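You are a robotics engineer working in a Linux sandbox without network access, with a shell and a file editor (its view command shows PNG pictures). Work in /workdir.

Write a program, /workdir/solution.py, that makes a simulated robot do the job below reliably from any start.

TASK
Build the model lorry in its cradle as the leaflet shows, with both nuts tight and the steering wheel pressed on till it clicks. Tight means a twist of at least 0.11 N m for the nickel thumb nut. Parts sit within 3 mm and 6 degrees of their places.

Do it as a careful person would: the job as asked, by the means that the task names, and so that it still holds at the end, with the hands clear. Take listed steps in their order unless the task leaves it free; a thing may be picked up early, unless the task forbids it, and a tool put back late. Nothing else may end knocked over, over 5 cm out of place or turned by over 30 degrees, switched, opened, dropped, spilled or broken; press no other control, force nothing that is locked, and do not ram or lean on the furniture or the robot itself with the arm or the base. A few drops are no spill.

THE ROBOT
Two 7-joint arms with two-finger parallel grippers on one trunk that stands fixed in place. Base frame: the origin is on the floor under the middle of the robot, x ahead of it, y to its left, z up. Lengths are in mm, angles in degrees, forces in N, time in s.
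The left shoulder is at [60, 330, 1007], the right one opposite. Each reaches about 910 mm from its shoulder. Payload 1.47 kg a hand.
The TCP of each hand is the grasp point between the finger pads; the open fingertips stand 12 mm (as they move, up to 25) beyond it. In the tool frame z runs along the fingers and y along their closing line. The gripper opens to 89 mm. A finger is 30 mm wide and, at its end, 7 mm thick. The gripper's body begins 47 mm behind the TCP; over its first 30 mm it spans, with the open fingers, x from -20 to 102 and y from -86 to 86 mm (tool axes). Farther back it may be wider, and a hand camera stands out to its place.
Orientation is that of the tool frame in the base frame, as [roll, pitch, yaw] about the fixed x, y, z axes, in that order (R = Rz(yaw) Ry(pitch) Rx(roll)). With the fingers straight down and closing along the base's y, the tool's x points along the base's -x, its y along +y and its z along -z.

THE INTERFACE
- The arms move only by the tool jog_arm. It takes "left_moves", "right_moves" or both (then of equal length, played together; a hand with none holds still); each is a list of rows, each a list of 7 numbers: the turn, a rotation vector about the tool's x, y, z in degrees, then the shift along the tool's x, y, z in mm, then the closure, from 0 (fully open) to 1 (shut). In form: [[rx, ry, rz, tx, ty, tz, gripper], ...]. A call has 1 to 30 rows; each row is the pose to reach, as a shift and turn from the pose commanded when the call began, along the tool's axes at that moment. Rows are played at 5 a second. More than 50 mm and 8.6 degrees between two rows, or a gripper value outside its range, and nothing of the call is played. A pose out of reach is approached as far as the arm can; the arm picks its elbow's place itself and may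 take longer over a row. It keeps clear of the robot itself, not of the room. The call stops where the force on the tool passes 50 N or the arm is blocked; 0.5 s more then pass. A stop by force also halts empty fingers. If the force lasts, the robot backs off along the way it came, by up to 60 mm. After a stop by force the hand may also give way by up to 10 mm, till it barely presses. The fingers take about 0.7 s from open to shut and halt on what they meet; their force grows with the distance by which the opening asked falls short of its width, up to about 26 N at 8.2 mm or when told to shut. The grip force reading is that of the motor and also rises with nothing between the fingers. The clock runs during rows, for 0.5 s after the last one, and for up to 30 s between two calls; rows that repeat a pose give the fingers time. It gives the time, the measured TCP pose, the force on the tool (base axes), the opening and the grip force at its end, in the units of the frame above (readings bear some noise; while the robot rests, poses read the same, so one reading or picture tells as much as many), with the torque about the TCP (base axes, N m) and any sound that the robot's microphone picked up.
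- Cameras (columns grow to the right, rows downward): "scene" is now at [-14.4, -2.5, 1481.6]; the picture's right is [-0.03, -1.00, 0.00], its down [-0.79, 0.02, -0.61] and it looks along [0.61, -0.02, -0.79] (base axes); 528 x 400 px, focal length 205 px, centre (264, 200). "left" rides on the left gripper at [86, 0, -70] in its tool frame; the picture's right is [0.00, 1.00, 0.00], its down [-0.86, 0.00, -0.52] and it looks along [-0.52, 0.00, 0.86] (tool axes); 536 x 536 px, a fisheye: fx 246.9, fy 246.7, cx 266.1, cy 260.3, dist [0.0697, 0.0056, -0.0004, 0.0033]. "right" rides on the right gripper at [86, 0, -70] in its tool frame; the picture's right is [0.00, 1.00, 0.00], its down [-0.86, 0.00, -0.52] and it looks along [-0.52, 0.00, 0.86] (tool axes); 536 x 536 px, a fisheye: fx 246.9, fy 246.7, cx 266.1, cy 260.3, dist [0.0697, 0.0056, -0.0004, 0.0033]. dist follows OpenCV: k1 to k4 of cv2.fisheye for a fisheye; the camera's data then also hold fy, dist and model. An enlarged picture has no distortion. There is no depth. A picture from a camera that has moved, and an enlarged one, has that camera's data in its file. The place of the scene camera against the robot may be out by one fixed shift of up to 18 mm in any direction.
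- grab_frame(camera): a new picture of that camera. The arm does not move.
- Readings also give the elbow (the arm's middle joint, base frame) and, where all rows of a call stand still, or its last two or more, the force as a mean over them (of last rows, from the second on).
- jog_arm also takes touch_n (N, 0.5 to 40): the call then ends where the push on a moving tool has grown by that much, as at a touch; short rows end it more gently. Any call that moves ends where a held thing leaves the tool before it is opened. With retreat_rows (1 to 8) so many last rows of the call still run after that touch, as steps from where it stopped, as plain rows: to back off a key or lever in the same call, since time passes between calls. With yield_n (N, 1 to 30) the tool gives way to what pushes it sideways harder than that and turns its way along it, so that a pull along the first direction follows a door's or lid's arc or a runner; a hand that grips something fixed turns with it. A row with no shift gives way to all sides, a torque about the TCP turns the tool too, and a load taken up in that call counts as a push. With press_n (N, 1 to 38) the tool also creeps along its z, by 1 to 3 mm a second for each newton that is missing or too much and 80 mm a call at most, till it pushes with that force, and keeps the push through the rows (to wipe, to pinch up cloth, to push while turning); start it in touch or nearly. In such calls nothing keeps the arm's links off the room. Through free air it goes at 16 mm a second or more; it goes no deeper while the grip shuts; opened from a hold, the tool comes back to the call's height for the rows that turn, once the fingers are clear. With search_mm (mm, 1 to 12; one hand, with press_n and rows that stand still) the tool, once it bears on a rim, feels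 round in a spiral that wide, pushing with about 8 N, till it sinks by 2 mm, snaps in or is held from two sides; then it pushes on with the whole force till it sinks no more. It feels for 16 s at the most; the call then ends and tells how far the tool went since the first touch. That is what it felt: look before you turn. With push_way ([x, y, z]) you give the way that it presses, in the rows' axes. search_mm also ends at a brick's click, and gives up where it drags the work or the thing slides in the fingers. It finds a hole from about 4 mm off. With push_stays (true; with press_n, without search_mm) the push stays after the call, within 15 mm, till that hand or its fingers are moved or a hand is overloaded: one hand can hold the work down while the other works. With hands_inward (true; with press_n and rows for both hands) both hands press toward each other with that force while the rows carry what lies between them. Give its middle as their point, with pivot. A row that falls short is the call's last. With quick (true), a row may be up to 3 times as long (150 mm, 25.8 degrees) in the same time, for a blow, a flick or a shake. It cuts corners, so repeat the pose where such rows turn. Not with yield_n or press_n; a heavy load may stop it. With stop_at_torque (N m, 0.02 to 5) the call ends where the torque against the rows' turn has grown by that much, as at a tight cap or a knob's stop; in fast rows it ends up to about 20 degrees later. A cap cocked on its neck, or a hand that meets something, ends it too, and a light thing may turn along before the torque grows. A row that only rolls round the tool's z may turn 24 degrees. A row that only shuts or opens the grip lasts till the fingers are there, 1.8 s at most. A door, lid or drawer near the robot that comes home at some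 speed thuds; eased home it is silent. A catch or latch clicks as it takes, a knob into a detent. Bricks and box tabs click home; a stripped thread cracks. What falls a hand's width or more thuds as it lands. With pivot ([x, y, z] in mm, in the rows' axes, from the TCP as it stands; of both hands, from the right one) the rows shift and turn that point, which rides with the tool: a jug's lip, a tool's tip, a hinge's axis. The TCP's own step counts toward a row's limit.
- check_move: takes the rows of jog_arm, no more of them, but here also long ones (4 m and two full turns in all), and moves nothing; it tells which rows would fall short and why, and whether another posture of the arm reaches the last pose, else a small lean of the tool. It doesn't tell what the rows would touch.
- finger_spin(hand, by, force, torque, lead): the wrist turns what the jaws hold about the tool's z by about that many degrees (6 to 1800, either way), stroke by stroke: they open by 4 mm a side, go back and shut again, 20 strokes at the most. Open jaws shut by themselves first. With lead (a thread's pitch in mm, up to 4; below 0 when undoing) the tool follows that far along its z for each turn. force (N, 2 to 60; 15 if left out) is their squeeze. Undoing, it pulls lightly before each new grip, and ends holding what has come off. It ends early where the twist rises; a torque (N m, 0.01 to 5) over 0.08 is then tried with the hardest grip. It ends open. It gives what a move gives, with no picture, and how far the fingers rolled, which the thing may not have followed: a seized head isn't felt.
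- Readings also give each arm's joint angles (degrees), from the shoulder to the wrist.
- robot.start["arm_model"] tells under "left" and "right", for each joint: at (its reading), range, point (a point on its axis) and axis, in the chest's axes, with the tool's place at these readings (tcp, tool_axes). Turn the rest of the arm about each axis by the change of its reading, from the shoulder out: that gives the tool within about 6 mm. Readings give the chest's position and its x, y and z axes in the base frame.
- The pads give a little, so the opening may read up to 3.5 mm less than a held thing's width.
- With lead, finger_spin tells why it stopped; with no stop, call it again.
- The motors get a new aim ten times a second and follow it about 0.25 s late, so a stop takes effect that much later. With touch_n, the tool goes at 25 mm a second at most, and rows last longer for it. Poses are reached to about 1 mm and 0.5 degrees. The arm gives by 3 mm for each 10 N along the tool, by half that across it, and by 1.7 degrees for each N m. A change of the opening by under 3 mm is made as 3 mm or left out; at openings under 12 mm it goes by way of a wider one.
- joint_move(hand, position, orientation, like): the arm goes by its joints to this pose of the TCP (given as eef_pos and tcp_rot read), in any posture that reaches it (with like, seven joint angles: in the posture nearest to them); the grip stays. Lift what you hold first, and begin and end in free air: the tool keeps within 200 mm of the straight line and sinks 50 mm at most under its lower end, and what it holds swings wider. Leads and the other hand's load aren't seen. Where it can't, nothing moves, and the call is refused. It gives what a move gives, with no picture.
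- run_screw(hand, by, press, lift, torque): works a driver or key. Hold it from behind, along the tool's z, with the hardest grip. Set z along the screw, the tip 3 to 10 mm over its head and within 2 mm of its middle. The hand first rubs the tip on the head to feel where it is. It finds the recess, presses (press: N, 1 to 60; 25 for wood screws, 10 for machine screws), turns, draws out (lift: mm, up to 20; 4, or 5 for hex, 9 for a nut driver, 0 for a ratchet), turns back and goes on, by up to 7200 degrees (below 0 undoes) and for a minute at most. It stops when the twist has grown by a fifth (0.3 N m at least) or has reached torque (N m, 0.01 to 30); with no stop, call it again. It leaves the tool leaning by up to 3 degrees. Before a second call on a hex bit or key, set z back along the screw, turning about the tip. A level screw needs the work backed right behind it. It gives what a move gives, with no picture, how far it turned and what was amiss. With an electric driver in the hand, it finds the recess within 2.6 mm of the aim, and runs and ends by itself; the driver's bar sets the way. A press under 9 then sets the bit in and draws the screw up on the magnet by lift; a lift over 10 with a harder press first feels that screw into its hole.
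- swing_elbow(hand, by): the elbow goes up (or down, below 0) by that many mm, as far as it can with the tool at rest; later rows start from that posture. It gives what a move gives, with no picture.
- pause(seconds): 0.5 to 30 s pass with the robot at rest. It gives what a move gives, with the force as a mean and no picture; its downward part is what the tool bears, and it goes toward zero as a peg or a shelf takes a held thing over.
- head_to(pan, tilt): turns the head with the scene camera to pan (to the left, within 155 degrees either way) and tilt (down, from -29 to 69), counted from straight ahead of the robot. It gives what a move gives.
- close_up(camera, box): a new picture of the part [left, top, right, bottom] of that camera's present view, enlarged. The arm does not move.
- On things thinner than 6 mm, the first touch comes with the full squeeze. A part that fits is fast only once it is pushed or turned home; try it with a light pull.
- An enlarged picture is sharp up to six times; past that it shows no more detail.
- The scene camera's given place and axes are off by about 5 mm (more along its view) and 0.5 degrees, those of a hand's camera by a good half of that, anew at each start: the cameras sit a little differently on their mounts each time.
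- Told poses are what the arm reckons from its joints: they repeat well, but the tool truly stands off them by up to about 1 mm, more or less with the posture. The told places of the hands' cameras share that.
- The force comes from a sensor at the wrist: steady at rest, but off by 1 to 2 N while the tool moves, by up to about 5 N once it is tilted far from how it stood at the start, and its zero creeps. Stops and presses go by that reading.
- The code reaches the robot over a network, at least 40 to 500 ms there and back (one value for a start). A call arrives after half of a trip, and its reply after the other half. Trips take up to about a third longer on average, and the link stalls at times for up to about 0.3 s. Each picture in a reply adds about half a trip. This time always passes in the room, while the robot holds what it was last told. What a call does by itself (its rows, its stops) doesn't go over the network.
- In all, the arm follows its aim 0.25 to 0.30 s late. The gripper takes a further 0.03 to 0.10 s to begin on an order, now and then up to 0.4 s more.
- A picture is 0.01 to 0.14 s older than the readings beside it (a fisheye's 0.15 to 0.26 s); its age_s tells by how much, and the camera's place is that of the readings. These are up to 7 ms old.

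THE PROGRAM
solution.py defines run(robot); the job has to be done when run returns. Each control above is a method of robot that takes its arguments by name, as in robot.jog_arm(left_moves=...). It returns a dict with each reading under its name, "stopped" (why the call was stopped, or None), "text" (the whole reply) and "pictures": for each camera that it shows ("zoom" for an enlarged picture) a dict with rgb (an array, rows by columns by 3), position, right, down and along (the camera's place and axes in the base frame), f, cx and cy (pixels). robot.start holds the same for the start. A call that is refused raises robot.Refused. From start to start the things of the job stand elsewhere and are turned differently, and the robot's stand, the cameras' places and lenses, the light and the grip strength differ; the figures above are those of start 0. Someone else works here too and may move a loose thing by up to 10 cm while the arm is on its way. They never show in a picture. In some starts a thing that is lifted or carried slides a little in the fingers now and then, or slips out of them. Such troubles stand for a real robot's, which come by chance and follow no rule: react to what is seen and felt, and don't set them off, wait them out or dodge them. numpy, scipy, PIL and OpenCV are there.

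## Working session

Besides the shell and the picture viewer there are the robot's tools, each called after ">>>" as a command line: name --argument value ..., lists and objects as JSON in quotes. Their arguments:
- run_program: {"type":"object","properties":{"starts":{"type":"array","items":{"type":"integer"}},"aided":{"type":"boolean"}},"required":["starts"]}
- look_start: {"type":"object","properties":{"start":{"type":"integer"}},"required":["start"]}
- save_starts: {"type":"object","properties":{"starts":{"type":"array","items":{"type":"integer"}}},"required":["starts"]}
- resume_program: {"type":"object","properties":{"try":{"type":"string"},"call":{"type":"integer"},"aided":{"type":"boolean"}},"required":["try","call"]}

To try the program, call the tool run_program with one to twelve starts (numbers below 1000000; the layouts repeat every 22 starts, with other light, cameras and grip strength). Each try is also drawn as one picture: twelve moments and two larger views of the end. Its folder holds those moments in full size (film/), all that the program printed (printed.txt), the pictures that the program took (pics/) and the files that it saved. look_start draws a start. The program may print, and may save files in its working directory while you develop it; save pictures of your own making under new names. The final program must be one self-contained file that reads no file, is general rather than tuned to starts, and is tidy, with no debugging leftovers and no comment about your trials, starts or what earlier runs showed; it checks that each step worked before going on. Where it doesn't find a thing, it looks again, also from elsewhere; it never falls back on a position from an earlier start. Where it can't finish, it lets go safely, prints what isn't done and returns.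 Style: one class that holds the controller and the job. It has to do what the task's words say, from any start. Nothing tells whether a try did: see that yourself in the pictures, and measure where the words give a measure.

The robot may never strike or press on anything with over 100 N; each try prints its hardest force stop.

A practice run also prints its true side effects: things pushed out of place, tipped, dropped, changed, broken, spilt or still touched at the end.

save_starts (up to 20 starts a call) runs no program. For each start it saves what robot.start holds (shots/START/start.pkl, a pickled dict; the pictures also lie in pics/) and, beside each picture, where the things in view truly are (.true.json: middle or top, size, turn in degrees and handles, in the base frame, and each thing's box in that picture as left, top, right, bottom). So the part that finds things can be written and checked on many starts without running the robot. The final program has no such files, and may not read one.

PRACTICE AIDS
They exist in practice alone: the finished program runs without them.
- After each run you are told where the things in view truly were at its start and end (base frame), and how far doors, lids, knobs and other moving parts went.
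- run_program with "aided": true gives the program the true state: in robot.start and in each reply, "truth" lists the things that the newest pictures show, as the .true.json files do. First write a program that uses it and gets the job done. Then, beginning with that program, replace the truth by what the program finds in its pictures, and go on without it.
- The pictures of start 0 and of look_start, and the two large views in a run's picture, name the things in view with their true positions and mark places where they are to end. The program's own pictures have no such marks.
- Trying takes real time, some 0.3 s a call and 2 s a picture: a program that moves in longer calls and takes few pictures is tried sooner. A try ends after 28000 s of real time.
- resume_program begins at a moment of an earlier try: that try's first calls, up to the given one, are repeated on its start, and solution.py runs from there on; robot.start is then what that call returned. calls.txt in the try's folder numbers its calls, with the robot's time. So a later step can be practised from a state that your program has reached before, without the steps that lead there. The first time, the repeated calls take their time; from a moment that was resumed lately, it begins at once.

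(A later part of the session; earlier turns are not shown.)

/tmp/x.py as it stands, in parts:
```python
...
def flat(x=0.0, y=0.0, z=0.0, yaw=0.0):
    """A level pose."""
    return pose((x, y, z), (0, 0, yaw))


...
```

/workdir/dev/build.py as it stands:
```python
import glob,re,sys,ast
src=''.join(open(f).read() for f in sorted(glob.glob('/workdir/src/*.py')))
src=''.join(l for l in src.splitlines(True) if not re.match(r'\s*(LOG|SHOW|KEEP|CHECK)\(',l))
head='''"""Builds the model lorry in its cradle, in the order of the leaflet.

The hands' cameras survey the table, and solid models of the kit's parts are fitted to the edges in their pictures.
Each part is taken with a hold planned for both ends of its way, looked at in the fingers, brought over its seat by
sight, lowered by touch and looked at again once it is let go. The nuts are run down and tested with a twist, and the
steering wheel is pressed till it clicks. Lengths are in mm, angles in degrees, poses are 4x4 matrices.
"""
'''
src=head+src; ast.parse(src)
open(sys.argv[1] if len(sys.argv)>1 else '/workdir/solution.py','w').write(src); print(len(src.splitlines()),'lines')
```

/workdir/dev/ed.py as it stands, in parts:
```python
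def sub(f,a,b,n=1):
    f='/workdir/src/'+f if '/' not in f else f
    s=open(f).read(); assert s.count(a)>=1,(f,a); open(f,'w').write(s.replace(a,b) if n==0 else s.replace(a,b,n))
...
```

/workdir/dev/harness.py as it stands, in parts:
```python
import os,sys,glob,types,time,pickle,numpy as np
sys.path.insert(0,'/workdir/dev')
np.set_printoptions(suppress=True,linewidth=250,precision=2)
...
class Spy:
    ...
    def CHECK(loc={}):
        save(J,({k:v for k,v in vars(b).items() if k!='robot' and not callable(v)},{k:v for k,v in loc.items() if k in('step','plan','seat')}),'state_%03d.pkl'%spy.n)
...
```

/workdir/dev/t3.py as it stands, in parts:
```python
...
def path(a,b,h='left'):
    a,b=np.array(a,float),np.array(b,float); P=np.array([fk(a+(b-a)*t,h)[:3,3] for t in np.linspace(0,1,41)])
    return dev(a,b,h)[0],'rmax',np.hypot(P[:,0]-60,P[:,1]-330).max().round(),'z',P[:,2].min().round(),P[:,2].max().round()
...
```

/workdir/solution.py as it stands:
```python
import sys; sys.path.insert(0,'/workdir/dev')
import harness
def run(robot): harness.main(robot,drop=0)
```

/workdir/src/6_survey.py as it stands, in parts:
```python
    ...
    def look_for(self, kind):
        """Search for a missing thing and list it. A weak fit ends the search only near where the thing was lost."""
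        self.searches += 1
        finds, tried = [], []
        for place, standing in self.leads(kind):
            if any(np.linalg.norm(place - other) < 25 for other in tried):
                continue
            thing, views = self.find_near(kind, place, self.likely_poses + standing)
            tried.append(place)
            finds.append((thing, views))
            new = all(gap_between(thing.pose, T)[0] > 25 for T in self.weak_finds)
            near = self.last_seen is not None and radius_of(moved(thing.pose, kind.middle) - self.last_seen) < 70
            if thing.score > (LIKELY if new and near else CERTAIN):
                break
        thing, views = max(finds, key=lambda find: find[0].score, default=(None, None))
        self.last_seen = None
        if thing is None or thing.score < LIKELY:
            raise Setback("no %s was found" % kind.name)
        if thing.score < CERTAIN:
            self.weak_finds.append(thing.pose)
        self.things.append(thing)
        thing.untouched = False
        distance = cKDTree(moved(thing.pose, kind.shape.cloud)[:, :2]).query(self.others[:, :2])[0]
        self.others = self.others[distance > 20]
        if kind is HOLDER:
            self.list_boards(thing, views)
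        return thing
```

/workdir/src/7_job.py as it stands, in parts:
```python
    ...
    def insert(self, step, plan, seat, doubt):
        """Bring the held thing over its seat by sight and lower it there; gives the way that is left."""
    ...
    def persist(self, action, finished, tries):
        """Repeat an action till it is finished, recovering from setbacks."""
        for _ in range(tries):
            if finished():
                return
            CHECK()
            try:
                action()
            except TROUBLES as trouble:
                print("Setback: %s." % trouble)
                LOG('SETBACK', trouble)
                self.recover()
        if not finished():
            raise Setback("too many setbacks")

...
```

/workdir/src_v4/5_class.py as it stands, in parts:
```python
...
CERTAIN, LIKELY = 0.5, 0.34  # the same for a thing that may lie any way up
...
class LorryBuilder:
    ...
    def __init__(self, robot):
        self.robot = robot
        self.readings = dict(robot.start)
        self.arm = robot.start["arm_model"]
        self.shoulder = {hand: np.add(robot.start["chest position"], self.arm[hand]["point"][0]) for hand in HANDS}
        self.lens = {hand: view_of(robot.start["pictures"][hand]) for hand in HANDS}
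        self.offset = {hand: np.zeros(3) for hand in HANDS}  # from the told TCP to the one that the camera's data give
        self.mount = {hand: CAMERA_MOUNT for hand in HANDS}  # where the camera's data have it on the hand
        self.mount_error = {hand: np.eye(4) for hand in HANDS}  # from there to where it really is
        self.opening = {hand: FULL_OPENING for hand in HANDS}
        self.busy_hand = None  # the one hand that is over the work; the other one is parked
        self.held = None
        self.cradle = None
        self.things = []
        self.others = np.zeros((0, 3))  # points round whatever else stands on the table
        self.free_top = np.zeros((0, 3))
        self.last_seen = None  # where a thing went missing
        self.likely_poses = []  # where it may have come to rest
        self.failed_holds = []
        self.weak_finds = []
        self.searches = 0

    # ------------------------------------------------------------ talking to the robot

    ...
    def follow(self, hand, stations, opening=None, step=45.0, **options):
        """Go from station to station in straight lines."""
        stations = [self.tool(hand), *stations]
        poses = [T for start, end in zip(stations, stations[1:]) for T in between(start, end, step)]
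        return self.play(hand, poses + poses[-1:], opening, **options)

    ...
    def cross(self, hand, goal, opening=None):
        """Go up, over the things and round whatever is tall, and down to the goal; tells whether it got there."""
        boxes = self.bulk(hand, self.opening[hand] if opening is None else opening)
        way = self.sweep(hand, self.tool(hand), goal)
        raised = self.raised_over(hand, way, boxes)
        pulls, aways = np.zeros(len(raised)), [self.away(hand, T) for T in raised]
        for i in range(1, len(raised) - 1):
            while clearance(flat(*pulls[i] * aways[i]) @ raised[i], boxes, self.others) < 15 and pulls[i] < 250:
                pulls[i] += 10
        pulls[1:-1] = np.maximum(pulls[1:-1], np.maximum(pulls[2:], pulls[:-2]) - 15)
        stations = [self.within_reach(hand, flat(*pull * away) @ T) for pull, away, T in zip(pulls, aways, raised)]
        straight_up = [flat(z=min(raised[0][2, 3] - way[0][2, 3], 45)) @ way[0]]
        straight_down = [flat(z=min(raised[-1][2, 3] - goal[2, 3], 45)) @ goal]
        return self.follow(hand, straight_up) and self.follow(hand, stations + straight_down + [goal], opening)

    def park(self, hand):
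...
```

>>> run_program --starts '[5006,5008,310,311,312,313,314,315]' --aided true

```text
start 5006: the program ran to its end; ended at 1049 s after 590 calls; force stops 0; side effects: none; picture: runs/069_start5006/film.png
truly, at the start (base frame, mm): wheel set middle [360.0, 33.0, 759.0], turned -158.0 degrees; wheel set middle [495.0, 72.0, 759.0], turned -42.0 degrees; wheel set middle [433.0, 89.0, 759.0], turned -130.0 degrees; lorry chassis middle [486.0, -80.0, 767.0], turned -45.0 degrees; brass radiator middle [584.0, -79.0, 757.0], turned -67.0 degrees; teal bonnet middle [726.0, 56.0, 755.0], turned 63.0 degrees; red seat middle [606.0, 179.0, 753.0], turned 33.0 degrees; cream cab middle [578.0, 333.0, 769.0], turned 102.0 degrees; teal cab roof middle [542.0, 218.0, 747.0], turned -131.0 degrees; load bed middle [734.0, -256.0, 753.0], turned -71.0 degrees; side board middle [782.0, -149.0, 758.0], turned -47.0 degrees; side board middle [808.0, -124.0, 758.0], turned -47.0 degrees; end board middle [835.0, -99.0, 758.0], turned -47.0 degrees; end board middle [861.0, -75.0, 758.0], turned -47.0 degrees; steering wheel middle [676.0, 140.0, 744.0], turned -20.0 degrees; nickel thumb nut middle [641.0, -133.0, 745.0], turned 142.0 degrees
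truly, at the end (base frame, mm): wheel set middle [646.0, -34.0, 769.0], turned -45.0 degrees; wheel set middle [676.0, -65.0, 769.0], turned -45.0 degrees; wheel set middle [579.0, 33.0, 769.0], turned -45.0 degrees; lorry chassis middle [628.0, -15.0, 789.0], turned -45.0 degrees; brass radiator middle [561.0, 52.0, 802.0], turned -44.0 degrees; teal bonnet middle [579.0, 34.0, 800.0], turned -45.0 degrees; red seat middle [615.0, -2.0, 798.0], turned -45.0 degrees; cream cab middle [607.0, 5.0, 808.0], turned -45.0 degrees; teal cab roof middle [606.0, 5.0, 838.0], turned 135.0 degrees; load bed middle [662.0, -49.0, 798.0], turned -44.0 degrees; side board middle [680.0, -30.0, 809.0], turned -44.0 degrees; side board middle [645.0, -68.0, 809.0], turned -44.0 degrees; end board middle [624.0, -13.0, 809.0], turned -134.0 degrees; end board middle [700.0, -85.0, 809.0], turned -134.0 degrees; steering wheel middle [601.0, 11.0, 811.0], turned 55.0 degrees; nickel thumb nut middle [680.0, -68.0, 800.0], turned 6.0 degrees
The lorry is built.
TRUTH 16 things: all within 2.6 mm

start 5008: the program ran to its end; ended at 1124 s after 592 calls; force stops 0; side effects: none; picture: runs/069_start5008/film.png
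truly, at the start (base frame, mm): wheel set middle [309.0, -120.0, 759.0], turned -96.0 degrees; wheel set middle [439.0, -184.0, 759.0], turned 119.0 degrees; wheel set middle [270.0, -208.0, 759.0], turned -83.0 degrees; lorry chassis middle [320.0, -363.0, 767.0], turned -87.0 degrees; brass radiator middle [595.0, -185.0, 757.0], turned 94.0 degrees; teal bonnet middle [534.0, -266.0, 755.0], turned 153.0 degrees; red seat middle [363.0, -194.0, 753.0], turned 54.0 degrees; cream cab middle [392.0, -71.0, 769.0], turned 7.0 degrees; teal cab roof middle [533.0, -373.0, 747.0], turned -42.0 degrees; load bed middle [345.0, -618.0, 753.0], turned 103.0 degrees; side board middle [451.0, -572.0, 758.0], turned -69.0 degrees; side board middle [485.0, -559.0, 758.0], turned -69.0 degrees; end board middle [518.0, -546.0, 758.0], turned -69.0 degrees; end board middle [552.0, -533.0, 758.0], turned -69.0 degrees; steering wheel middle [562.0, -59.0, 744.0], turned -176.0 degrees; nickel thumb nut middle [333.0, -500.0, 745.0], turned 101.0 degrees
truly, at the end (base frame, mm): wheel set middle [433.0, -424.0, 769.0], turned -90.0 degrees; wheel set middle [433.0, -287.0, 769.0], turned 90.0 degrees; wheel set middle [433.0, -381.0, 769.0], turned -90.0 degrees; lorry chassis middle [434.0, -354.0, 789.0], turned -90.0 degrees; brass radiator middle [434.0, -259.0, 802.0], turned 90.0 degrees; teal bonnet middle [434.0, -284.0, 800.0], turned 90.0 degrees; red seat middle [433.0, -335.0, 798.0], turned -90.0 degrees; cream cab middle [433.0, -325.0, 808.0], turned 90.0 degrees; teal cab roof middle [434.0, -325.0, 838.0], turned 90.0 degrees; load bed middle [434.0, -402.0, 798.0], turned -90.0 degrees; side board middle [408.0, -402.0, 809.0], turned -90.0 degrees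; side board middle [460.0, -402.0, 809.0], turned -90.0 degrees; end board middle [434.0, -454.0, 809.0], turned 0.0 degrees; end board middle [434.0, -350.0, 809.0], turned 0.0 degrees; steering wheel middle [434.0, -316.0, 812.0], turned -11.0 degrees; nickel thumb nut middle [434.0, -376.0, 800.0], turned -108.0 degrees
Setback: the wheel set slipped out of the fingers.
Setback: the chassis slipped out of the fingers.
The lorry is built.
TRUTH 16 things: all within 2.6 mm

start 310: the program ran to its end; ended at 1175 s after 609 calls; force stops 0; side effects: none; picture: runs/069_start310/film.png
truly, at the start (base frame, mm): wheel set middle [294.0, -47.0, 759.0], turned 19.0 degrees; wheel set middle [381.0, 11.0, 759.0], turned 98.0 degrees; wheel set middle [542.0, -229.0, 759.0], turned -173.0 degrees; lorry chassis middle [292.0, -315.0, 767.0], turned -123.0 degrees; brass radiator middle [347.0, -138.0, 757.0], turned 110.0 degrees; teal bonnet middle [405.0, -148.0, 755.0], turned 70.0 degrees; red seat middle [720.0, -87.0, 753.0], turned -109.0 degrees; cream cab middle [523.0, -91.0, 769.0], turned -20.0 degrees; teal cab roof middle [453.0, -59.0, 747.0], turned 8.0 degrees; load bed middle [328.0, -656.0, 753.0], turned 19.0 degrees; side board middle [447.0, -569.0, 758.0], turned -93.0 degrees; side board middle [483.0, -571.0, 758.0], turned -93.0 degrees; end board middle [519.0, -572.0, 758.0], turned -93.0 degrees; end board middle [555.0, -574.0, 758.0], turned -93.0 degrees; steering wheel middle [362.0, -72.0, 744.0], turned 131.0 degrees; nickel thumb nut middle [299.0, -441.0, 745.0], turned 120.0 degrees
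truly, at the end (base frame, mm): wheel set middle [433.0, -374.0, 769.0], turned -90.0 degrees; wheel set middle [433.0, -237.0, 769.0], turned 90.0 degrees; wheel set middle [433.0, -331.0, 769.0], turned -90.0 degrees; lorry chassis middle [434.0, -305.0, 789.0], turned -90.0 degrees; brass radiator middle [434.0, -210.0, 802.0], turned 90.0 degrees; teal bonnet middle [434.0, -235.0, 800.0], turned -90.0 degrees; red seat middle [434.0, -286.0, 798.0], turned -90.0 degrees; cream cab middle [434.0, -276.0, 808.0], turned 90.0 degrees; teal cab roof middle [434.0, -276.0, 838.0], turned -90.0 degrees; load bed middle [434.0, -353.0, 798.0], turned 90.0 degrees; side board middle [407.0, -353.0, 809.0], turned -90.0 degrees; side board middle [460.0, -353.0, 809.0], turned -90.0 degrees; end board middle [434.0, -301.0, 809.0], turned -180.0 degrees; end board middle [434.0, -406.0, 809.0], turned -180.0 degrees; steering wheel middle [434.0, -267.0, 812.0], turned 101.0 degrees; nickel thumb nut middle [434.0, -327.0, 800.0], turned 139.0 degrees
Setback: the nut is not where it was.
The lorry is built.
TRUTH 16 things: all within 2.6 mm

start 311: the program ran to its end; ended at 1068 s after 592 calls; force stops 0; side effects: none; picture: runs/069_start311/film.png
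truly, at the start (base frame, mm): wheel set middle [365.0, -68.0, 759.0], turned -89.0 degrees; wheel set middle [418.0, -138.0, 759.0], turned -113.0 degrees; wheel set middle [373.0, -219.0, 759.0], turned -80.0 degrees; lorry chassis middle [388.0, -400.0, 767.0], turned -80.0 degrees; brass radiator middle [635.0, -195.0, 757.0], turned -57.0 degrees; teal bonnet middle [546.0, -153.0, 755.0], turned -109.0 degrees; red seat middle [641.0, -97.0, 753.0], turned -169.0 degrees; cream cab middle [700.0, -121.0, 769.0], turned 29.0 degrees; teal cab roof middle [564.0, -51.0, 747.0], turned -64.0 degrees; load bed middle [394.0, -647.0, 753.0], turned -60.0 degrees; side board middle [488.0, -646.0, 758.0], turned -85.0 degrees; side board middle [524.0, -643.0, 758.0], turned -85.0 degrees; end board middle [560.0, -640.0, 758.0], turned -85.0 degrees; end board middle [595.0, -637.0, 758.0], turned -85.0 degrees; steering wheel middle [502.0, -78.0, 744.0], turned 3.0 degrees; nickel thumb nut middle [457.0, -316.0, 745.0], turned -17.0 degrees
truly, at the end (base frame, mm): wheel set middle [533.0, -381.0, 769.0], turned -90.0 degrees; wheel set middle [533.0, -286.0, 769.0], turned -90.0 degrees; wheel set middle [533.0, -424.0, 769.0], turned -90.0 degrees; lorry chassis middle [534.0, -354.0, 789.0], turned -90.0 degrees; brass radiator middle [534.0, -259.0, 802.0], turned 90.0 degrees; teal bonnet middle [534.0, -284.0, 800.0], turned 90.0 degrees; red seat middle [534.0, -336.0, 798.0], turned -90.0 degrees; cream cab middle [534.0, -325.0, 808.0], turned 90.0 degrees; teal cab roof middle [534.0, -325.0, 838.0], turned -90.0 degrees; load bed middle [534.0, -402.0, 798.0], turned 91.0 degrees; side board middle [507.0, -402.0, 809.0], turned -89.0 degrees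; side board middle [560.0, -402.0, 809.0], turned -90.0 degrees; end board middle [534.0, -350.0, 809.0], turned 0.0 degrees; end board middle [534.0, -454.0, 809.0], turned -180.0 degrees; steering wheel middle [534.0, -316.0, 812.0], turned 169.0 degrees; nickel thumb nut middle [534.0, -428.0, 800.0], turned -154.0 degrees
Setback: the load bed slipped out of the fingers.
Setback: the bonnet slipped out of the fingers.
The lorry is built.
TRUTH 16 things: all within 2.6 mm

start 312: the program ran to its end; ended at 1266 s after 643 calls; force stops 0; side effects: none; picture: runs/069_start312/film.png
truly, at the start (base frame, mm): wheel set middle [339.0, -76.0, 759.0], turned 7.0 degrees; wheel set middle [261.0, -131.0, 759.0], turned -99.0 degrees; wheel set middle [265.0, -198.0, 759.0], turned -84.0 degrees; lorry chassis middle [279.0, -350.0, 767.0], turned -72.0 degrees; brass radiator middle [422.0, -24.0, 757.0], turned -73.0 degrees; teal bonnet middle [430.0, -181.0, 755.0], turned 175.0 degrees; red seat middle [553.0, -304.0, 753.0], turned -4.0 degrees; cream cab middle [446.0, -79.0, 769.0], turned 109.0 degrees; teal cab roof middle [523.0, -187.0, 747.0], turned 53.0 degrees; load bed middle [326.0, -585.0, 753.0], turned -105.0 degrees; side board middle [422.0, -578.0, 758.0], turned -90.0 degrees; side board middle [458.0, -578.0, 758.0], turned -90.0 degrees; end board middle [494.0, -577.0, 758.0], turned -90.0 degrees; end board middle [530.0, -577.0, 758.0], turned -90.0 degrees; steering wheel middle [280.0, -56.0, 744.0], turned -153.0 degrees; nickel thumb nut middle [435.0, -708.0, 745.0], turned -137.0 degrees
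truly, at the end (base frame, mm): wheel set middle [433.0, -380.0, 769.0], turned -90.0 degrees; wheel set middle [433.0, -286.0, 769.0], turned -90.0 degrees; wheel set middle [433.0, -423.0, 769.0], turned -90.0 degrees; lorry chassis middle [433.0, -354.0, 789.0], turned -90.0 degrees; brass radiator middle [433.0, -259.0, 802.0], turned -90.0 degrees; teal bonnet middle [433.0, -284.0, 800.0], turned 91.0 degrees; red seat middle [433.0, -334.0, 798.0], turned -90.0 degrees; cream cab middle [433.0, -324.0, 808.0], turned -89.0 degrees; teal cab roof middle [433.0, -325.0, 838.0], turned 91.0 degrees; load bed middle [433.0, -402.0, 798.0], turned -89.0 degrees; side board middle [408.0, -402.0, 809.0], turned -89.0 degrees; side board middle [460.0, -401.0, 809.0], turned -89.0 degrees; end board middle [433.0, -350.0, 809.0], turned 1.0 degrees; end board middle [435.0, -454.0, 809.0], turned -178.0 degrees; steering wheel middle [433.0, -316.0, 812.0], turned 101.0 degrees; nickel thumb nut middle [433.0, -376.0, 800.0], turned 165.0 degrees
Setback: the steering wheel is not where it was.
The lorry is built.
TRUTH 16 things: all within 2.6 mm

start 313: the program ran to its end; ended at 1232 s after 557 calls; force stops 0; side effects: none; picture: runs/069_start313/film.png
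truly, at the start (base frame, mm): wheel set middle [411.0, -92.0, 759.0], turned -84.0 degrees; wheel set middle [281.0, -92.0, 759.0], turned -97.0 degrees; wheel set middle [315.0, -186.0, 759.0], turned -67.0 degrees; lorry chassis middle [298.0, -337.0, 767.0], turned -90.0 degrees; brass radiator middle [237.0, -159.0, 757.0], turned 176.0 degrees; teal bonnet middle [558.0, -267.0, 755.0], turned -38.0 degrees; red seat middle [231.0, -348.0, 753.0], turned 135.0 degrees; cream cab middle [578.0, -78.0, 769.0], turned -141.0 degrees; teal cab roof middle [523.0, -192.0, 747.0], turned -92.0 degrees; load bed middle [324.0, -583.0, 753.0], turned -118.0 degrees; side board middle [426.0, -591.0, 758.0], turned -72.0 degrees; side board middle [461.0, -580.0, 758.0], turned -72.0 degrees; end board middle [495.0, -568.0, 758.0], turned -72.0 degrees; end board middle [529.0, -557.0, 758.0], turned -72.0 degrees; steering wheel middle [365.0, -33.0, 744.0], turned -117.0 degrees; nickel thumb nut middle [384.0, -717.0, 745.0], turned 180.0 degrees
truly, at the end (base frame, mm): wheel set middle [432.0, -286.0, 769.0], turned -90.0 degrees; wheel set middle [432.0, -423.0, 769.0], turned -90.0 degrees; wheel set middle [432.0, -380.0, 769.0], turned -90.0 degrees; lorry chassis middle [432.0, -354.0, 789.0], turned -90.0 degrees; brass radiator middle [431.0, -259.0, 802.0], turned -90.0 degrees; teal bonnet middle [431.0, -284.0, 800.0], turned 90.0 degrees; red seat middle [432.0, -335.0, 798.0], turned -89.0 degrees; cream cab middle [432.0, -324.0, 808.0], turned -90.0 degrees; teal cab roof middle [432.0, -324.0, 838.0], turned 90.0 degrees; load bed middle [432.0, -402.0, 798.0], turned -90.0 degrees; side board middle [406.0, -402.0, 809.0], turned -90.0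 degrees; side board middle [458.0, -401.0, 809.0], turned -89.0 degrees; end board middle [431.0, -350.0, 809.0], turned 1.0 degrees; end board middle [433.0, -454.0, 809.0], turned 0.0 degrees; steering wheel middle [432.0, -316.0, 812.0], turned 64.0 degrees; nickel thumb nut middle [432.0, -376.0, 800.0], turned -16.0 degrees
Setback: the wheel set is not where it was.
The lorry is built.
TRUTH 16 things: all within 2.6 mm

start 314: the program ran to its end; ended at 3104 s after 1240 calls; force stops 0; side effects: ly wheels0 on the floor; picture: runs/069_start314/film.png
truly, at the start (base frame, mm): wheel set middle [490.0, 214.0, 759.0], turned 95.0 degrees; wheel set middle [577.0, 287.0, 759.0], turned -13.0 degrees; wheel set middle [502.0, 43.0, 759.0], turned -49.0 degrees; lorry chassis middle [703.0, 88.0, 768.0], turned -56.0 degrees; brass radiator middle [594.0, 176.0, 757.0], turned -72.0 degrees; teal bonnet middle [540.0, -169.0, 755.0], turned -50.0 degrees; red seat middle [665.0, 282.0, 753.0], turned 41.0 degrees; cream cab middle [734.0, 245.0, 769.0], turned 155.0 degrees; teal cab roof middle [827.0, 262.0, 747.0], turned -23.0 degrees; load bed middle [532.0, -324.0, 753.0], turned -138.0 degrees; side board middle [631.0, -206.0, 758.0], turned -96.0 degrees; side board middle [667.0, -209.0, 758.0], turned -96.0 degrees; end board middle [703.0, -213.0, 758.0], turned -96.0 degrees; end board middle [739.0, -217.0, 758.0], turned -96.0 degrees; steering wheel middle [718.0, -98.0, 744.0], turned 37.0 degrees; nickel thumb nut middle [809.0, -69.0, 745.0], turned -119.0 degrees
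truly, at the end (base frame, mm): wheel set middle [904.0, -1249.0, 19.0], turned -85.0 degrees; wheel set middle [632.0, 64.0, 769.0], turned -90.0 degrees; wheel set middle [632.0, -31.0, 769.0], turned 90.0 degrees; lorry chassis middle [703.0, 88.0, 768.0], turned -56.0 degrees; brass radiator middle [594.0, 176.0, 757.0], turned -72.0 degrees; teal bonnet middle [540.0, -169.0, 755.0], turned -50.0 degrees; red seat middle [665.0, 282.0, 753.0], turned 41.0 degrees; cream cab middle [734.0, 245.0, 769.0], turned 155.0 degrees; teal cab roof middle [827.0, 262.0, 747.0], turned -23.0 degrees; load bed middle [532.0, -324.0, 753.0], turned -138.0 degrees; side board middle [631.0, -206.0, 758.0], turned -96.0 degrees; side board middle [667.0, -209.0, 758.0], turned -96.0 degrees; end board middle [703.0, -213.0, 758.0], turned -96.0 degrees; end board middle [739.0, -217.0, 758.0], turned -96.0 degrees; steering wheel middle [718.0, -98.0, 744.0], turned 37.0 degrees; nickel thumb nut middle [809.0, -69.0, 745.0], turned -119.0 degrees
Setback: the wheel set slipped out of the fingers.
Setback: no wheel set was found.
Setback: no wheel set was found.
Setback: no wheel set was found.
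Setback: no wheel set was found.
Setback: no wheel set was found.
Setback: no wheel set was found.
Setback: no wheel set was found.
Setback: no wheel set was found.
Setback: no wheel set was found.
EXC RuntimeError('stuck')

start 315: the program ran to its end; ended at 1061 s after 576 calls; force stops 0; side effects: none; picture: runs/069_start315/film.png
truly, at the start (base frame, mm): wheel set middle [353.0, 255.0, 759.0], turned 128.0 degrees; wheel set middle [306.0, 188.0, 759.0], turned -129.0 degrees; wheel set middle [491.0, 334.0, 759.0], turned -63.0 degrees; lorry chassis middle [518.0, 41.0, 767.0], turned -46.0 degrees; brass radiator middle [495.0, 127.0, 757.0], turned -135.0 degrees; teal bonnet middle [455.0, 189.0, 755.0], turned -41.0 degrees; red seat middle [395.0, 165.0, 753.0], turned -96.0 degrees; cream cab middle [623.0, 307.0, 769.0], turned -172.0 degrees; teal cab roof middle [769.0, 189.0, 747.0], turned -52.0 degrees; load bed middle [698.0, -134.0, 753.0], turned -8.0 degrees; side board middle [789.0, -1.0, 758.0], turned -44.0 degrees; side board middle [814.0, 25.0, 758.0], turned -44.0 degrees; end board middle [839.0, 51.0, 758.0], turned -44.0 degrees; end board middle [863.0, 77.0, 758.0], turned -44.0 degrees; steering wheel middle [528.0, 222.0, 744.0], turned -168.0 degrees; nickel thumb nut middle [529.0, -57.0, 745.0], turned 92.0 degrees
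truly, at the end (base frame, mm): wheel set middle [676.0, 77.0, 769.0], turned -45.0 degrees; wheel set middle [646.0, 107.0, 769.0], turned -45.0 degrees; wheel set middle [580.0, 174.0, 769.0], turned -45.0 degrees; lorry chassis middle [628.0, 126.0, 789.0], turned -46.0 degrees; brass radiator middle [562.0, 193.0, 802.0], turned -46.0 degrees; teal bonnet middle [579.0, 175.0, 800.0], turned -46.0 degrees; red seat middle [615.0, 140.0, 798.0], turned -46.0 degrees; cream cab middle [607.0, 147.0, 808.0], turned 134.0 degrees; teal cab roof middle [608.0, 148.0, 838.0], turned -46.0 degrees; load bed middle [662.0, 91.0, 798.0], turned -45.0 degrees; side board middle [643.0, 73.0, 809.0], turned -45.0 degrees; side board middle [680.0, 110.0, 809.0], turned -45.0 degrees; end board middle [625.0, 128.0, 809.0], turned 45.0 degrees; end board middle [699.0, 55.0, 809.0], turned 45.0 degrees; steering wheel middle [602.0, 153.0, 812.0], turned -170.0 degrees; nickel thumb nut middle [644.0, 110.0, 800.0], turned -149.0 degrees
Setback: the wheel set is not where it was.
The lorry is built.
TRUTH 16 things: all within 2.6 mm
```

```bash
cd /workdir && n=$(grep -n "SETBACK" runs/069_start314/log.txt | head -1 | cut -d: -f1); sed -n "$((n-14)),+22p" runs/069_start314/log.txt | sed -e 's/array//g' -e 's/  */ /g' | cut -c1-230; ls runs/069_start314/film; grep -l "wheel set slipped" runs/*/printed.txt | wc -l; for f in $(grep -l "wheel set slipped" runs/0[4-6]*/log.txt); do r=$(echo $f | cut -d/ -f2); python3 dev/ev.py $r 2>/dev/null| grep -A4 -B1 "wheel set slipped" | grep -E "INJECT|slipped|locate" | head -3 | cut -c1-80 | tr '\n' '|'; echo " $r"; done
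```

```text
plan wheel set ('left', 'c2.2 w4', 'tip', ([ 0. , 0. , 12.22]), ([ 5.13, -0. , 0. ]), ([ 0.06, -0. , 0. ]), 'goal 0 room 20.0')
91 158/191 jog_a l 2 [631.8, 63.0, 827.2] [-179.8, -0.3, -0.2] w 12.8 F [-0.1, -0.5, -0.3] [58, 51, -48, 82, 39, 64, 4] 
92 159/193 jog_a l 9 [491.3, 215.8, 821.8] [-179.9, 0.1, 5.2] w 50.0 F [0.0, -0.5, -0.2] [83, 25, -69, 131, 33, 45, -4] 
 refit wheel set [0.7 0.7 0.7] [-0.65 -0.64 -0.24] -0.02
plan wheel set ('left', 'c2.2 w4', 'tip', ([ 0. , 0. , 12.22]), ([ 5.11, 0. , -0. ]), ([ 0.06, -0. , 0. ]), 'goal 0 room 20.0')
94 160/195 jog_a l 2 [491.4, 215.7, 821.9] [-179.9, 0.1, 5.2] w 50.0 F [0.0, -0.5, -0.1] [83, 25, -69, 131, 33, 45, -4] 
95 161/197 jog_a l 5 [490.0, 213.9, 810.9] [-179.9, 0.2, 5.2] w 18.8 F [0.0, -0.4, 0.0] [81, 26, -67, 131, 35, 44, -5] 
96 162/199 jog_a l 2 {'touch_n': 3} [490.2, 214.4, 782.5] [-179.9, 0.2, 5.2] w 18.8 F [0.0, -0.5, -0.3] [76, 29, -60, 131, 40, 41, -8] 
97 163/201 jog_a l 3 {'touch_n': 3} [490.8, 214.3, 777.3] [-179.9, 0.1, 5.2] w 18.8 F [-0.1, -0.4, -0.1] [75, 30, -59, 131, 41, 40, -9] 
98 163/202 jog_a l 2 [490.7, 214.3, 777.2] [-179.9, 0.1, 5.2] w 4.0 F [-0.2, -0.5, -0.1] [75, 30, -59, 131, 41, 40, -9] 
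grasp [-0.56 0.23 0.4 ] [-0.1 0.1 0.09] 4.0
99 164/203 jog_a l 2 [490.6, 213.3, 788.9] [-179.9, 0.1, 5.2] w 4.0 F [0.1, -0.5, -0.6] [77, 28, -61, 131, 38, 41, -7] 
100 165/205 jog_a l 11 [588.0, -30.1, 816.8] [-179.6, 0.3, 0.3] w 0.0 F [0.2, -0.5, 0.0] [66, 53, -47, 79, 40, 66, 14] stopped in row 9 (left hand): the held thing left the tool; the comman 
101 166/207 jog_a l 2 [588.2, -30.3, 816.5] [-179.7, 0.3, 0.3] w 14.0 F [-0.1, -0.4, -0.1] [66, 53, -47, 79, 40, 65, 14] {'heard': 'thud'}
SETBACK the wheel set slipped out of the fingers
102 166/208 jog_a l 2 [588.0, -29.8, 847.4] [-179.7, 0.3, 0.3] w 14.0 F [0.2, -0.5, -0.2] [66, 50, -48, 78, 38, 68, 15] 
103 166/209 jog_a l 2 [587.8, -29.8, 847.1] [-179.7, 0.3, 0.3] w 14.0 F [0.2, -0.5, -0.2] [66, 51, -48, 78, 38, 68, 15] 
104 168/213 jog_a l 18 [341.8, 432.5, 1099.6] [-179.7, 0.0, 19.7] w 14.0 F [0.1, -0.7, -0.3] [127, 38, -158, 125, 13, 90, -16] 
105 168/214 jog_a r 2 [208.7, -590.4, 1097.9] [-180.0, 0.1, -60.2] w 88.8 F [0.1, 0.0, -0.2] [-65, -34, 3, 126, 2, 88, -2] 
106 170/219 jog_a r 19 [532.2, -62.2, 1000.0] [179.9, -15.0, 29.3] w 88.8 F [0.5, 0.2, -0.3] [-42, 7, 74, 114, -10, 50, 7] 
 search wheel set [[406.62, -42.22, 748.63], [407.24, 33.54, 748.53]]
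108 173/221 jog_a r 2 [532.2, -62.3, 999.9] [179.9, -15.0, 29.2] w 88.8 F [0.5, 0.2, -0.4] [-42, 7, 74, 114, -10, 50, 7] 
109 174/226 jog_a r 19 [406.1, -42.0, 823.8] [179.9, 0.2, -75.4] w 88.8 F [0.5, 0.1, -0.1] [-12, 15, 52, 131, -18, 41, 128] 
00_0s.png
01_80s.png
02_135s.png
03_305s.png
04_477s.png
05_825s.png
06_1019s.png
07_1401s.png
08_1726s.png
09_2364s.png
10_2759s.png
11_3104s.png
29
94 SETBACK the wheel set slipped out of the fingers|108 SETBACK the wheel set slipped out of the fingers| 041_start2
100 SETBACK the wheel set slipped out of the fingers| 041_start8
80 INJECT wheel set height 22.0 w 0.0|80 SETBACK the wheel set slipped out of the fingers|92 locate wheel set 0.6 [531.92 -287.14 768.12] 0.53| 044_start3
97 INJECT wheel set height 60.0 w 0.0|97 SETBACK the wheel set slipped out of the fingers|109 locate wheel set 0.77 [339.41 -134.37 757.19] 0.0| 045_start10
99 INJECT wheel set height 34.0 w 0.0|99 SETBACK the wheel set slipped out of the fingers|111 locate wheel set 0.57 [388.72 -380.73 763.62] 9.25| 045_start4
82 INJECT wheel set height 55.0 w 0.0|82 SETBACK the wheel set slipped out of the fingers|94 locate wheel set 0.67 [569.88 215.49 760.11] 0.0| 045_start6
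121 SETBACK the wheel set slipped out of the fingers|133 locate wheel set 0.73 [771.95 271.36 759.27] 0.0| 047_start8
116 INJECT wheel set height 46.0 w 0.0|117 SETBACK the wheel set slipped out of the fingers|129 locate wheel set 0.18 [278.13 -131.35 758.01] 75.5| 049_start18
122 SETBACK the wheel set slipped out of the fingers|134 locate wheel set 0.73 [425.97 323.94 758.11] 75.5| 049_start19
115 SETBACK the wheel set slipped out of the fingers|127 locate wheel set 0.69 [313.88 -289.97 770.58] 25.25| 060_start114
102 INJECT wheel set height 46.0 w 0.0|103 SETBACK the wheel set slipped out of the fingers|115 locate wheel set 0.81 [601.84 197.72 758.64] 0.5| 060_start118
126 INJECT wheel set height 19.0 w 0.0|127 SETBACK the wheel set slipped out of the fingers|139 locate wheel set 0.55 [432.25 -373.84 768.01] 75.5| 060_start120
76 SETBACK the wheel set slipped out of the fingers|88 locate wheel set 0.16 [480.1 -117.34 758.99] 75.5|97 locate wheel set 0.08 [188.87 13.76 780.57] 86.01| 060_start123
86 SETBACK the wheel set slipped out of the fingers|98 locate wheel set 0.68 [594.36 283.79 758.17] 75.5|129 INJECT wheel set height 36.0 w 0.0| 061_start116
105 INJECT wheel set height 23.0 w 0.0|106 SETBACK the wheel set slipped out of the fingers|118 locate wheel set 0.07 [394.24 -32.6 775.28] 31.1| 061_start139
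102 INJECT wheel set height 53.0 w 0.0|103 SETBACK the wheel set slipped out of the fingers|115 locate wheel set 0.64 [508.96 -26.63 757.89] 75.5| 061_start144
76 INJECT wheel set height 54.0 w 0.0|77 SETBACK the wheel set slipped out of the fingers|89 locate wheel set 0.77 [305.98 -156.68 758.78] 0.5| 061_start146
121 SETBACK the wheel set slipped out of the fingers|133 locate wheel set 0.52 [466.69 121.49 765.27] 81.48|151 SETBACK the wheel set slipped out of the fingers| 062_start205
76 SETBACK the wheel set slipped out of the fingers|88 locate wheel set 0.69 [399.72 -284.3 763.73] 8.96| 062_start207
124 SETBACK the wheel set slipped out of the fingers|136 locate wheel set 0.78 [680.51 -44.64 757.87] 0.5| 063_start218
104 INJECT wheel set height 35.0 w 0.0|105 SETBACK the wheel set slipped out of the fingers|117 locate wheel set 0.61 [387.35 -337.45 764.14] 9.46| 064_start222
109 INJECT wheel set height 61.0 w 0.0|110 SETBACK the wheel set slipped out of the fingers|122 locate wheel set 0.68 [437.91 -299.58 757.71] 75.5| 064_start223
79 INJECT wheel set height 22.0 w 0.0|80 SETBACK the wheel set slipped out of the fingers|92 locate wheel set 0.57 [430.49 -287.03 771.85] 31.53| 064_start224
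81 INJECT wheel set height 47.0 w 0.0|82 SETBACK the wheel set slipped out of the fingers|94 locate wheel set 0.7 [575.97 268.73 758.65] 0.5| 064_start226
95 INJECT wheel set height 59.0 w 0.0|96 SETBACK the wheel set slipped out of the fingers|108 locate wheel set 0.81 [356.15 -213.57 757.77] 0.5| 064_start229
76 INJECT wheel set height 54.0 w 0.0|77 SETBACK the wheel set slipped out of the fingers|89 locate wheel set 0.86 [476.62 -227.16 758.8] 0.5| 064_start231
81 INJECT wheel set height 54.0 w 0.0|82 SETBACK the wheel set slipped out of the fingers|94 locate wheel set 0.58 [475.57 33.62 759.18] 0.5| 064_start232
101 SETBACK the wheel set slipped out of the fingers|115 locate wheel set 0.07 [378.11 -115.03 777.73] 85.49|127 locate wheel set 0.07 [383.87 102.48 776.73] 90.0| 069_start314
75 SETBACK the wheel set slipped out of the fingers|87 locate wheel set 0.8 [312.08 -130.56 758.66] 0.5| 069_start5008
```

```bash
cd /workdir && python3 - <<'E'
import sys; sys.path.insert(0,'/workdir/dev')
from ed import *
sub('src/5_class.py','''        straight_down = [flat(z=min(raised[-1][2, 3] - goal[2, 3], 45)) @ goal]
        return self.follow(hand, straight_up) and self.follow(hand, stations + straight_down + [goal], opening)
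''','''        stations += [flat(z=min(raised[-1][2, 3] - goal[2, 3], 45)) @ goal, goal]
        pace = 45 if self.held is None else 15  # a load goes slowly, lest it roll far if it falls
        return self.follow(hand, straight_up, step=pace) and self.follow(hand, stations, opening, pace)
''')
sub('src/5_class.py','''        self.searches = 0
''','''        self.searches = 0
        self.vain_searches = 0  # in a row
''')
sub('src/6_survey.py','''        if thing is None or thing.score < LIKELY:
            raise''','''        self.vain_searches = self.vain_searches + 1 if thing is None or thing.score < LIKELY else 0
        if self.vain_searches:
            raise''')
sub('src/7_job.py','''            if finished():
                return
            CHECK()''','''            if finished() or self.vain_searches > 5:
                break
            CHECK()''')
E
grep -n "def upgrade" -A14 dev/harness.py; grep -n "def inject" -A25 dev/harness.py; cat dev/slips.py | head -30
```

```text
67:def upgrade(J,b):
68-    for k,v in dict(weak_finds=[],failed_holds=[],searches=0,likely_poses=[]).items(): vars(b).setdefault(k,v)
69-    vars(b).setdefault('mount',{h:J.CAMERA_MOUNT for h in J.HANDS})
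70-    for v in b.lens.values():
71-        if 'tone' not in vars(v): v.tone=J.tone_of(v.rgb); v.mask=None
72-    for t in b.things: vars(t).setdefault('untouched',True)
73-    if 'arm' not in vars(b): b.arm=pickle.load(open(sorted(glob.glob('/workdir/shots/*/start.pkl'))[0],'rb'))['arm_model']
74-def inject(J,b,spy,p,seed):
75-    """dev: open the jaws at a random moment of a carry, on the move"""
76-    rng=np.random.default_rng(seed); call=b.call; st={}
77-    def wrapped(name,**k):
78-        if b.held is None: st.clear()
79-        elif name=='jog_arm' and len(k)==1:
80-            (key,rows),=k.items(); hand=key[:-6]
81-            if 'left' not in st: st['left']=int(rng.choice([rng.integers(0,3),rng.integers(3,24)],p=[.25,.75])) if rng.random()<p(b.held) else 10**6
74:def inject(J,b,spy,p,seed):
75-    """dev: open the jaws at a random moment of a carry, on the move"""
76-    rng=np.random.default_rng(seed); call=b.call; st={}
77-    def wrapped(name,**k):
78-        if b.held is None: st.clear()
79-        elif name=='jog_arm' and len(k)==1:
80-            (key,rows),=k.items(); hand=key[:-6]
81-            if 'left' not in st: st['left']=int(rng.choice([rng.integers(0,3),rng.integers(3,24)],p=[.25,.75])) if rng.random()<p(b.held) else 10**6
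82-            n=st['left']; st['left']-=len(rows)
83-            if n<len(rows):
84-                w=b.width(hand); rows=[list(r) for r in rows[:min(n+2,29)]]; rows+=[list(rows[-1])]
85-                for r in rows[n:]: r[6]=max(1-max(w+9,14)/89,0)
86-                call(name,**{key:rows}); r=call(name,**{key:[[0]*6+[k[key][0][6]]]*2}); th=b.held; st['left']=10**6
87-                spy.log('INJECT',th.kind.name,'height',J.moved(b.tool(hand)@J.inverse(th.grip),th.kind.shape.corners)[:,2].min().round()-740,'w',b.width(hand))
88-                if b.width(hand)<w-1 or b.width(hand)<0.5: return {**r,'stopped':'the held thing left the tool'}
89-                return {**r,'stopped':None} if len(rows)>=len(k[key]) else {**r,'stopped':'injected stop'}
90-        return call(name,**k)
91-    b.call=wrapped
92-def main(robot,run=None,call=0,then=None,drop=0):
93-    import traceback
94-    J=load(); spy=Spy(robot); hooks(J,spy); extra=None
95-    if run:
96-        st,extra=restore(J,min(glob.glob('/workdir/runs/%s*/state_%03d.pkl'%(run,call)),key=len))
97-        b=J.LorryBuilder.__new__(J.LorryBuilder); vars(b).update(st); b.robot=spy; spy.n=call
98-        upgrade(J,b)
99-    else: b=J.LorryBuilder(spy)
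import glob,re,numpy as np,sys
def arr(s): return np.array([float(x) for x in re.findall(r'-?\d+\.?\d*',s)])
for f in sorted(glob.glob('/workdir/runs/0[3-9]*/log.txt')+glob.glob('/workdir/runs/1*/log.txt')):
    L=open(f).read().split('\n')
    if f.split('/')[-2]<sys.argv[1]: continue
    for i,l in enumerate(L):
        m=re.match(r'SETBACK the (.*) slipped',l)
        if not m or any('INJECT' in x for x in L[i-5:i]): continue
        calls=[(j,x) for j,x in enumerate(L[:i]) if re.match(r'\d+ \d+/\d+ (jog|joint)',x)]
        (_,prev),(_,c)=calls[-3],calls[-2]
        P=lambda x:[arr(y) for y in re.findall(r'\[[^\]]*\]',re.sub(r'\{[^}]*\}','',x))[:2]]
        p,r=P(c); p0,_=P(prev)
        g=[j for j in range(i) if L[j].startswith('grasp')][-1]; ng=sum(j>g for j,_ in calls)-1
        pl=[L[j] for j in range(g) if L[j].startswith('plan')][-1]; w=re.search(r' w(\d+)',pl).group(1)
        loc=None
        for x in L[i:]:
            if x.startswith('plan') or x.startswith('SETBACK a'): break
            mm=re.match(r'\s+locate '+m.group(1)+r' (\S+) (\[.*\]) (\S+)',x)
            if mm and (loc is None or float(mm.group(1))>loc[0]): loc=(float(mm.group(1)),arr(mm.group(2)),float(mm.group(3)))
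        row=re.search(r'row (\d+)',c)
        s='%-13s %-14s w%-2s call %d row %s/%s z %3.0f from %3.0f moved %3.0f'%(f.split('/')[-2],m.group(1),w,ng,row and row.group(1),c.split()[4],p[2]-740,p0[2]-740,np.linalg.norm((p-p0)[:2]))
        if loc:
            d=(loc[1]-p)[:2]; a=np.radians(r[2]); s+=' | dist %3.0f toolx %4.0f y %4.0f tilt %3.0f'%(np.linalg.norm(d),d@[np.cos(a),np.sin(a)],d@[-np.sin(a),np.cos(a)],loc[2])
        print(s)
```

```bash
cd /workdir; python3 dev/build.py /tmp/x.py; cat dev/wrap.sh; grep -n "def upgrade" -A40 dev/harness.py | head -80; grep -n "vain_searches" src/*.py
```

```text
2409 lines
#!/bin/bash
# usage: [DROP=p] wrap.sh [RUN CALL]
if [ -n "$1" ]; then A=",'$1',$2"; fi
printf "import sys; sys.path.insert(0,'/workdir/dev')\nimport harness\ndef run(robot): harness.main(robot$A,drop=${DROP:-0})\n" > /workdir/solution.py
67:def upgrade(J,b):
68-    for k,v in dict(weak_finds=[],failed_holds=[],searches=0,likely_poses=[]).items(): vars(b).setdefault(k,v)
69-    vars(b).setdefault('mount',{h:J.CAMERA_MOUNT for h in J.HANDS})
70-    for v in b.lens.values():
71-        if 'tone' not in vars(v): v.tone=J.tone_of(v.rgb); v.mask=None
72-    for t in b.things: vars(t).setdefault('untouched',True)
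73-    if 'arm' not in vars(b): b.arm=pickle.load(open(sorted(glob.glob('/workdir/shots/*/start.pkl'))[0],'rb'))['arm_model']
74-def inject(J,b,spy,p,seed):
75-    """dev: open the jaws at a random moment of a carry, on the move"""
76-    rng=np.random.default_rng(seed); call=b.call; st={}
77-    def wrapped(name,**k):
78-        if b.held is None: st.clear()
79-        elif name=='jog_arm' and len(k)==1:
80-            (key,rows),=k.items(); hand=key[:-6]
81-            if 'left' not in st: st['left']=int(rng.choice([rng.integers(0,3),rng.integers(3,24)],p=[.25,.75])) if rng.random()<p(b.held) else 10**6
82-            n=st['left']; st['left']-=len(rows)
83-            if n<len(rows):
84-                w=b.width(hand); rows=[list(r) for r in rows[:min(n+2,29)]]; rows+=[list(rows[-1])]
85-                for r in rows[n:]: r[6]=max(1-max(w+9,14)/89,0)
86-                call(name,**{key:rows}); r=call(name,**{key:[[0]*6+[k[key][0][6]]]*2}); th=b.held; st['left']=10**6
87-                spy.log('INJECT',th.kind.name,'height',J.moved(b.tool(hand)@J.inverse(th.grip),th.kind.shape.corners)[:,2].min().round()-740,'w',b.width(hand))
88-                if b.width(hand)<w-1 or b.width(hand)<0.5: return {**r,'stopped':'the held thing left the tool'}
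89-                return {**r,'stopped':None} if len(rows)>=len(k[key]) else {**r,'stopped':'injected stop'}
90-        return call(name,**k)
91-    b.call=wrapped
92-def main(robot,run=None,call=0,then=None,drop=0):
93-    import traceback
94-    J=load(); spy=Spy(robot); hooks(J,spy); extra=None
95-    if run:
96-        st,extra=restore(J,min(glob.glob('/workdir/runs/%s*/state_%03d.pkl'%(run,call)),key=len))
97-        b=J.LorryBuilder.__new__(J.LorryBuilder); vars(b).update(st); b.robot=spy; spy.n=call
98-        upgrade(J,b)
99-    else: b=J.LorryBuilder(spy)
100-    def CHECK(loc={}):
101-        save(J,({k:v for k,v in vars(b).items() if k!='robot' and not callable(v)},{k:v for k,v in loc.items() if k in('step','plan','seat')}),'state_%03d.pkl'%spy.n)
102-    J.CHECK=CHECK; spy.b=b; log=J.LOG; row=[0,0]
103-    def LOG(*a):
104-        log(*a)
105-        if a[0]=='SETBACK':
106-            if not isinstance(a[1],J.Setback): log(traceback.format_exc()); print('EXC inside',repr(a[1])[:200])
107-            n=sum(t.done for t in b.things); row[:]=[row[0]+1 if n==row[1] else 1,n]
src/5_class.py:51:        self.vain_searches = 0  # in a row
src/6_survey.py:229:        self.vain_searches = self.vain_searches + 1 if thing is None or thing.score < LIKELY else 0
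src/6_survey.py:230:        if self.vain_searches:
src/7_job.py:680:            if finished() or self.vain_searches > 5:
```

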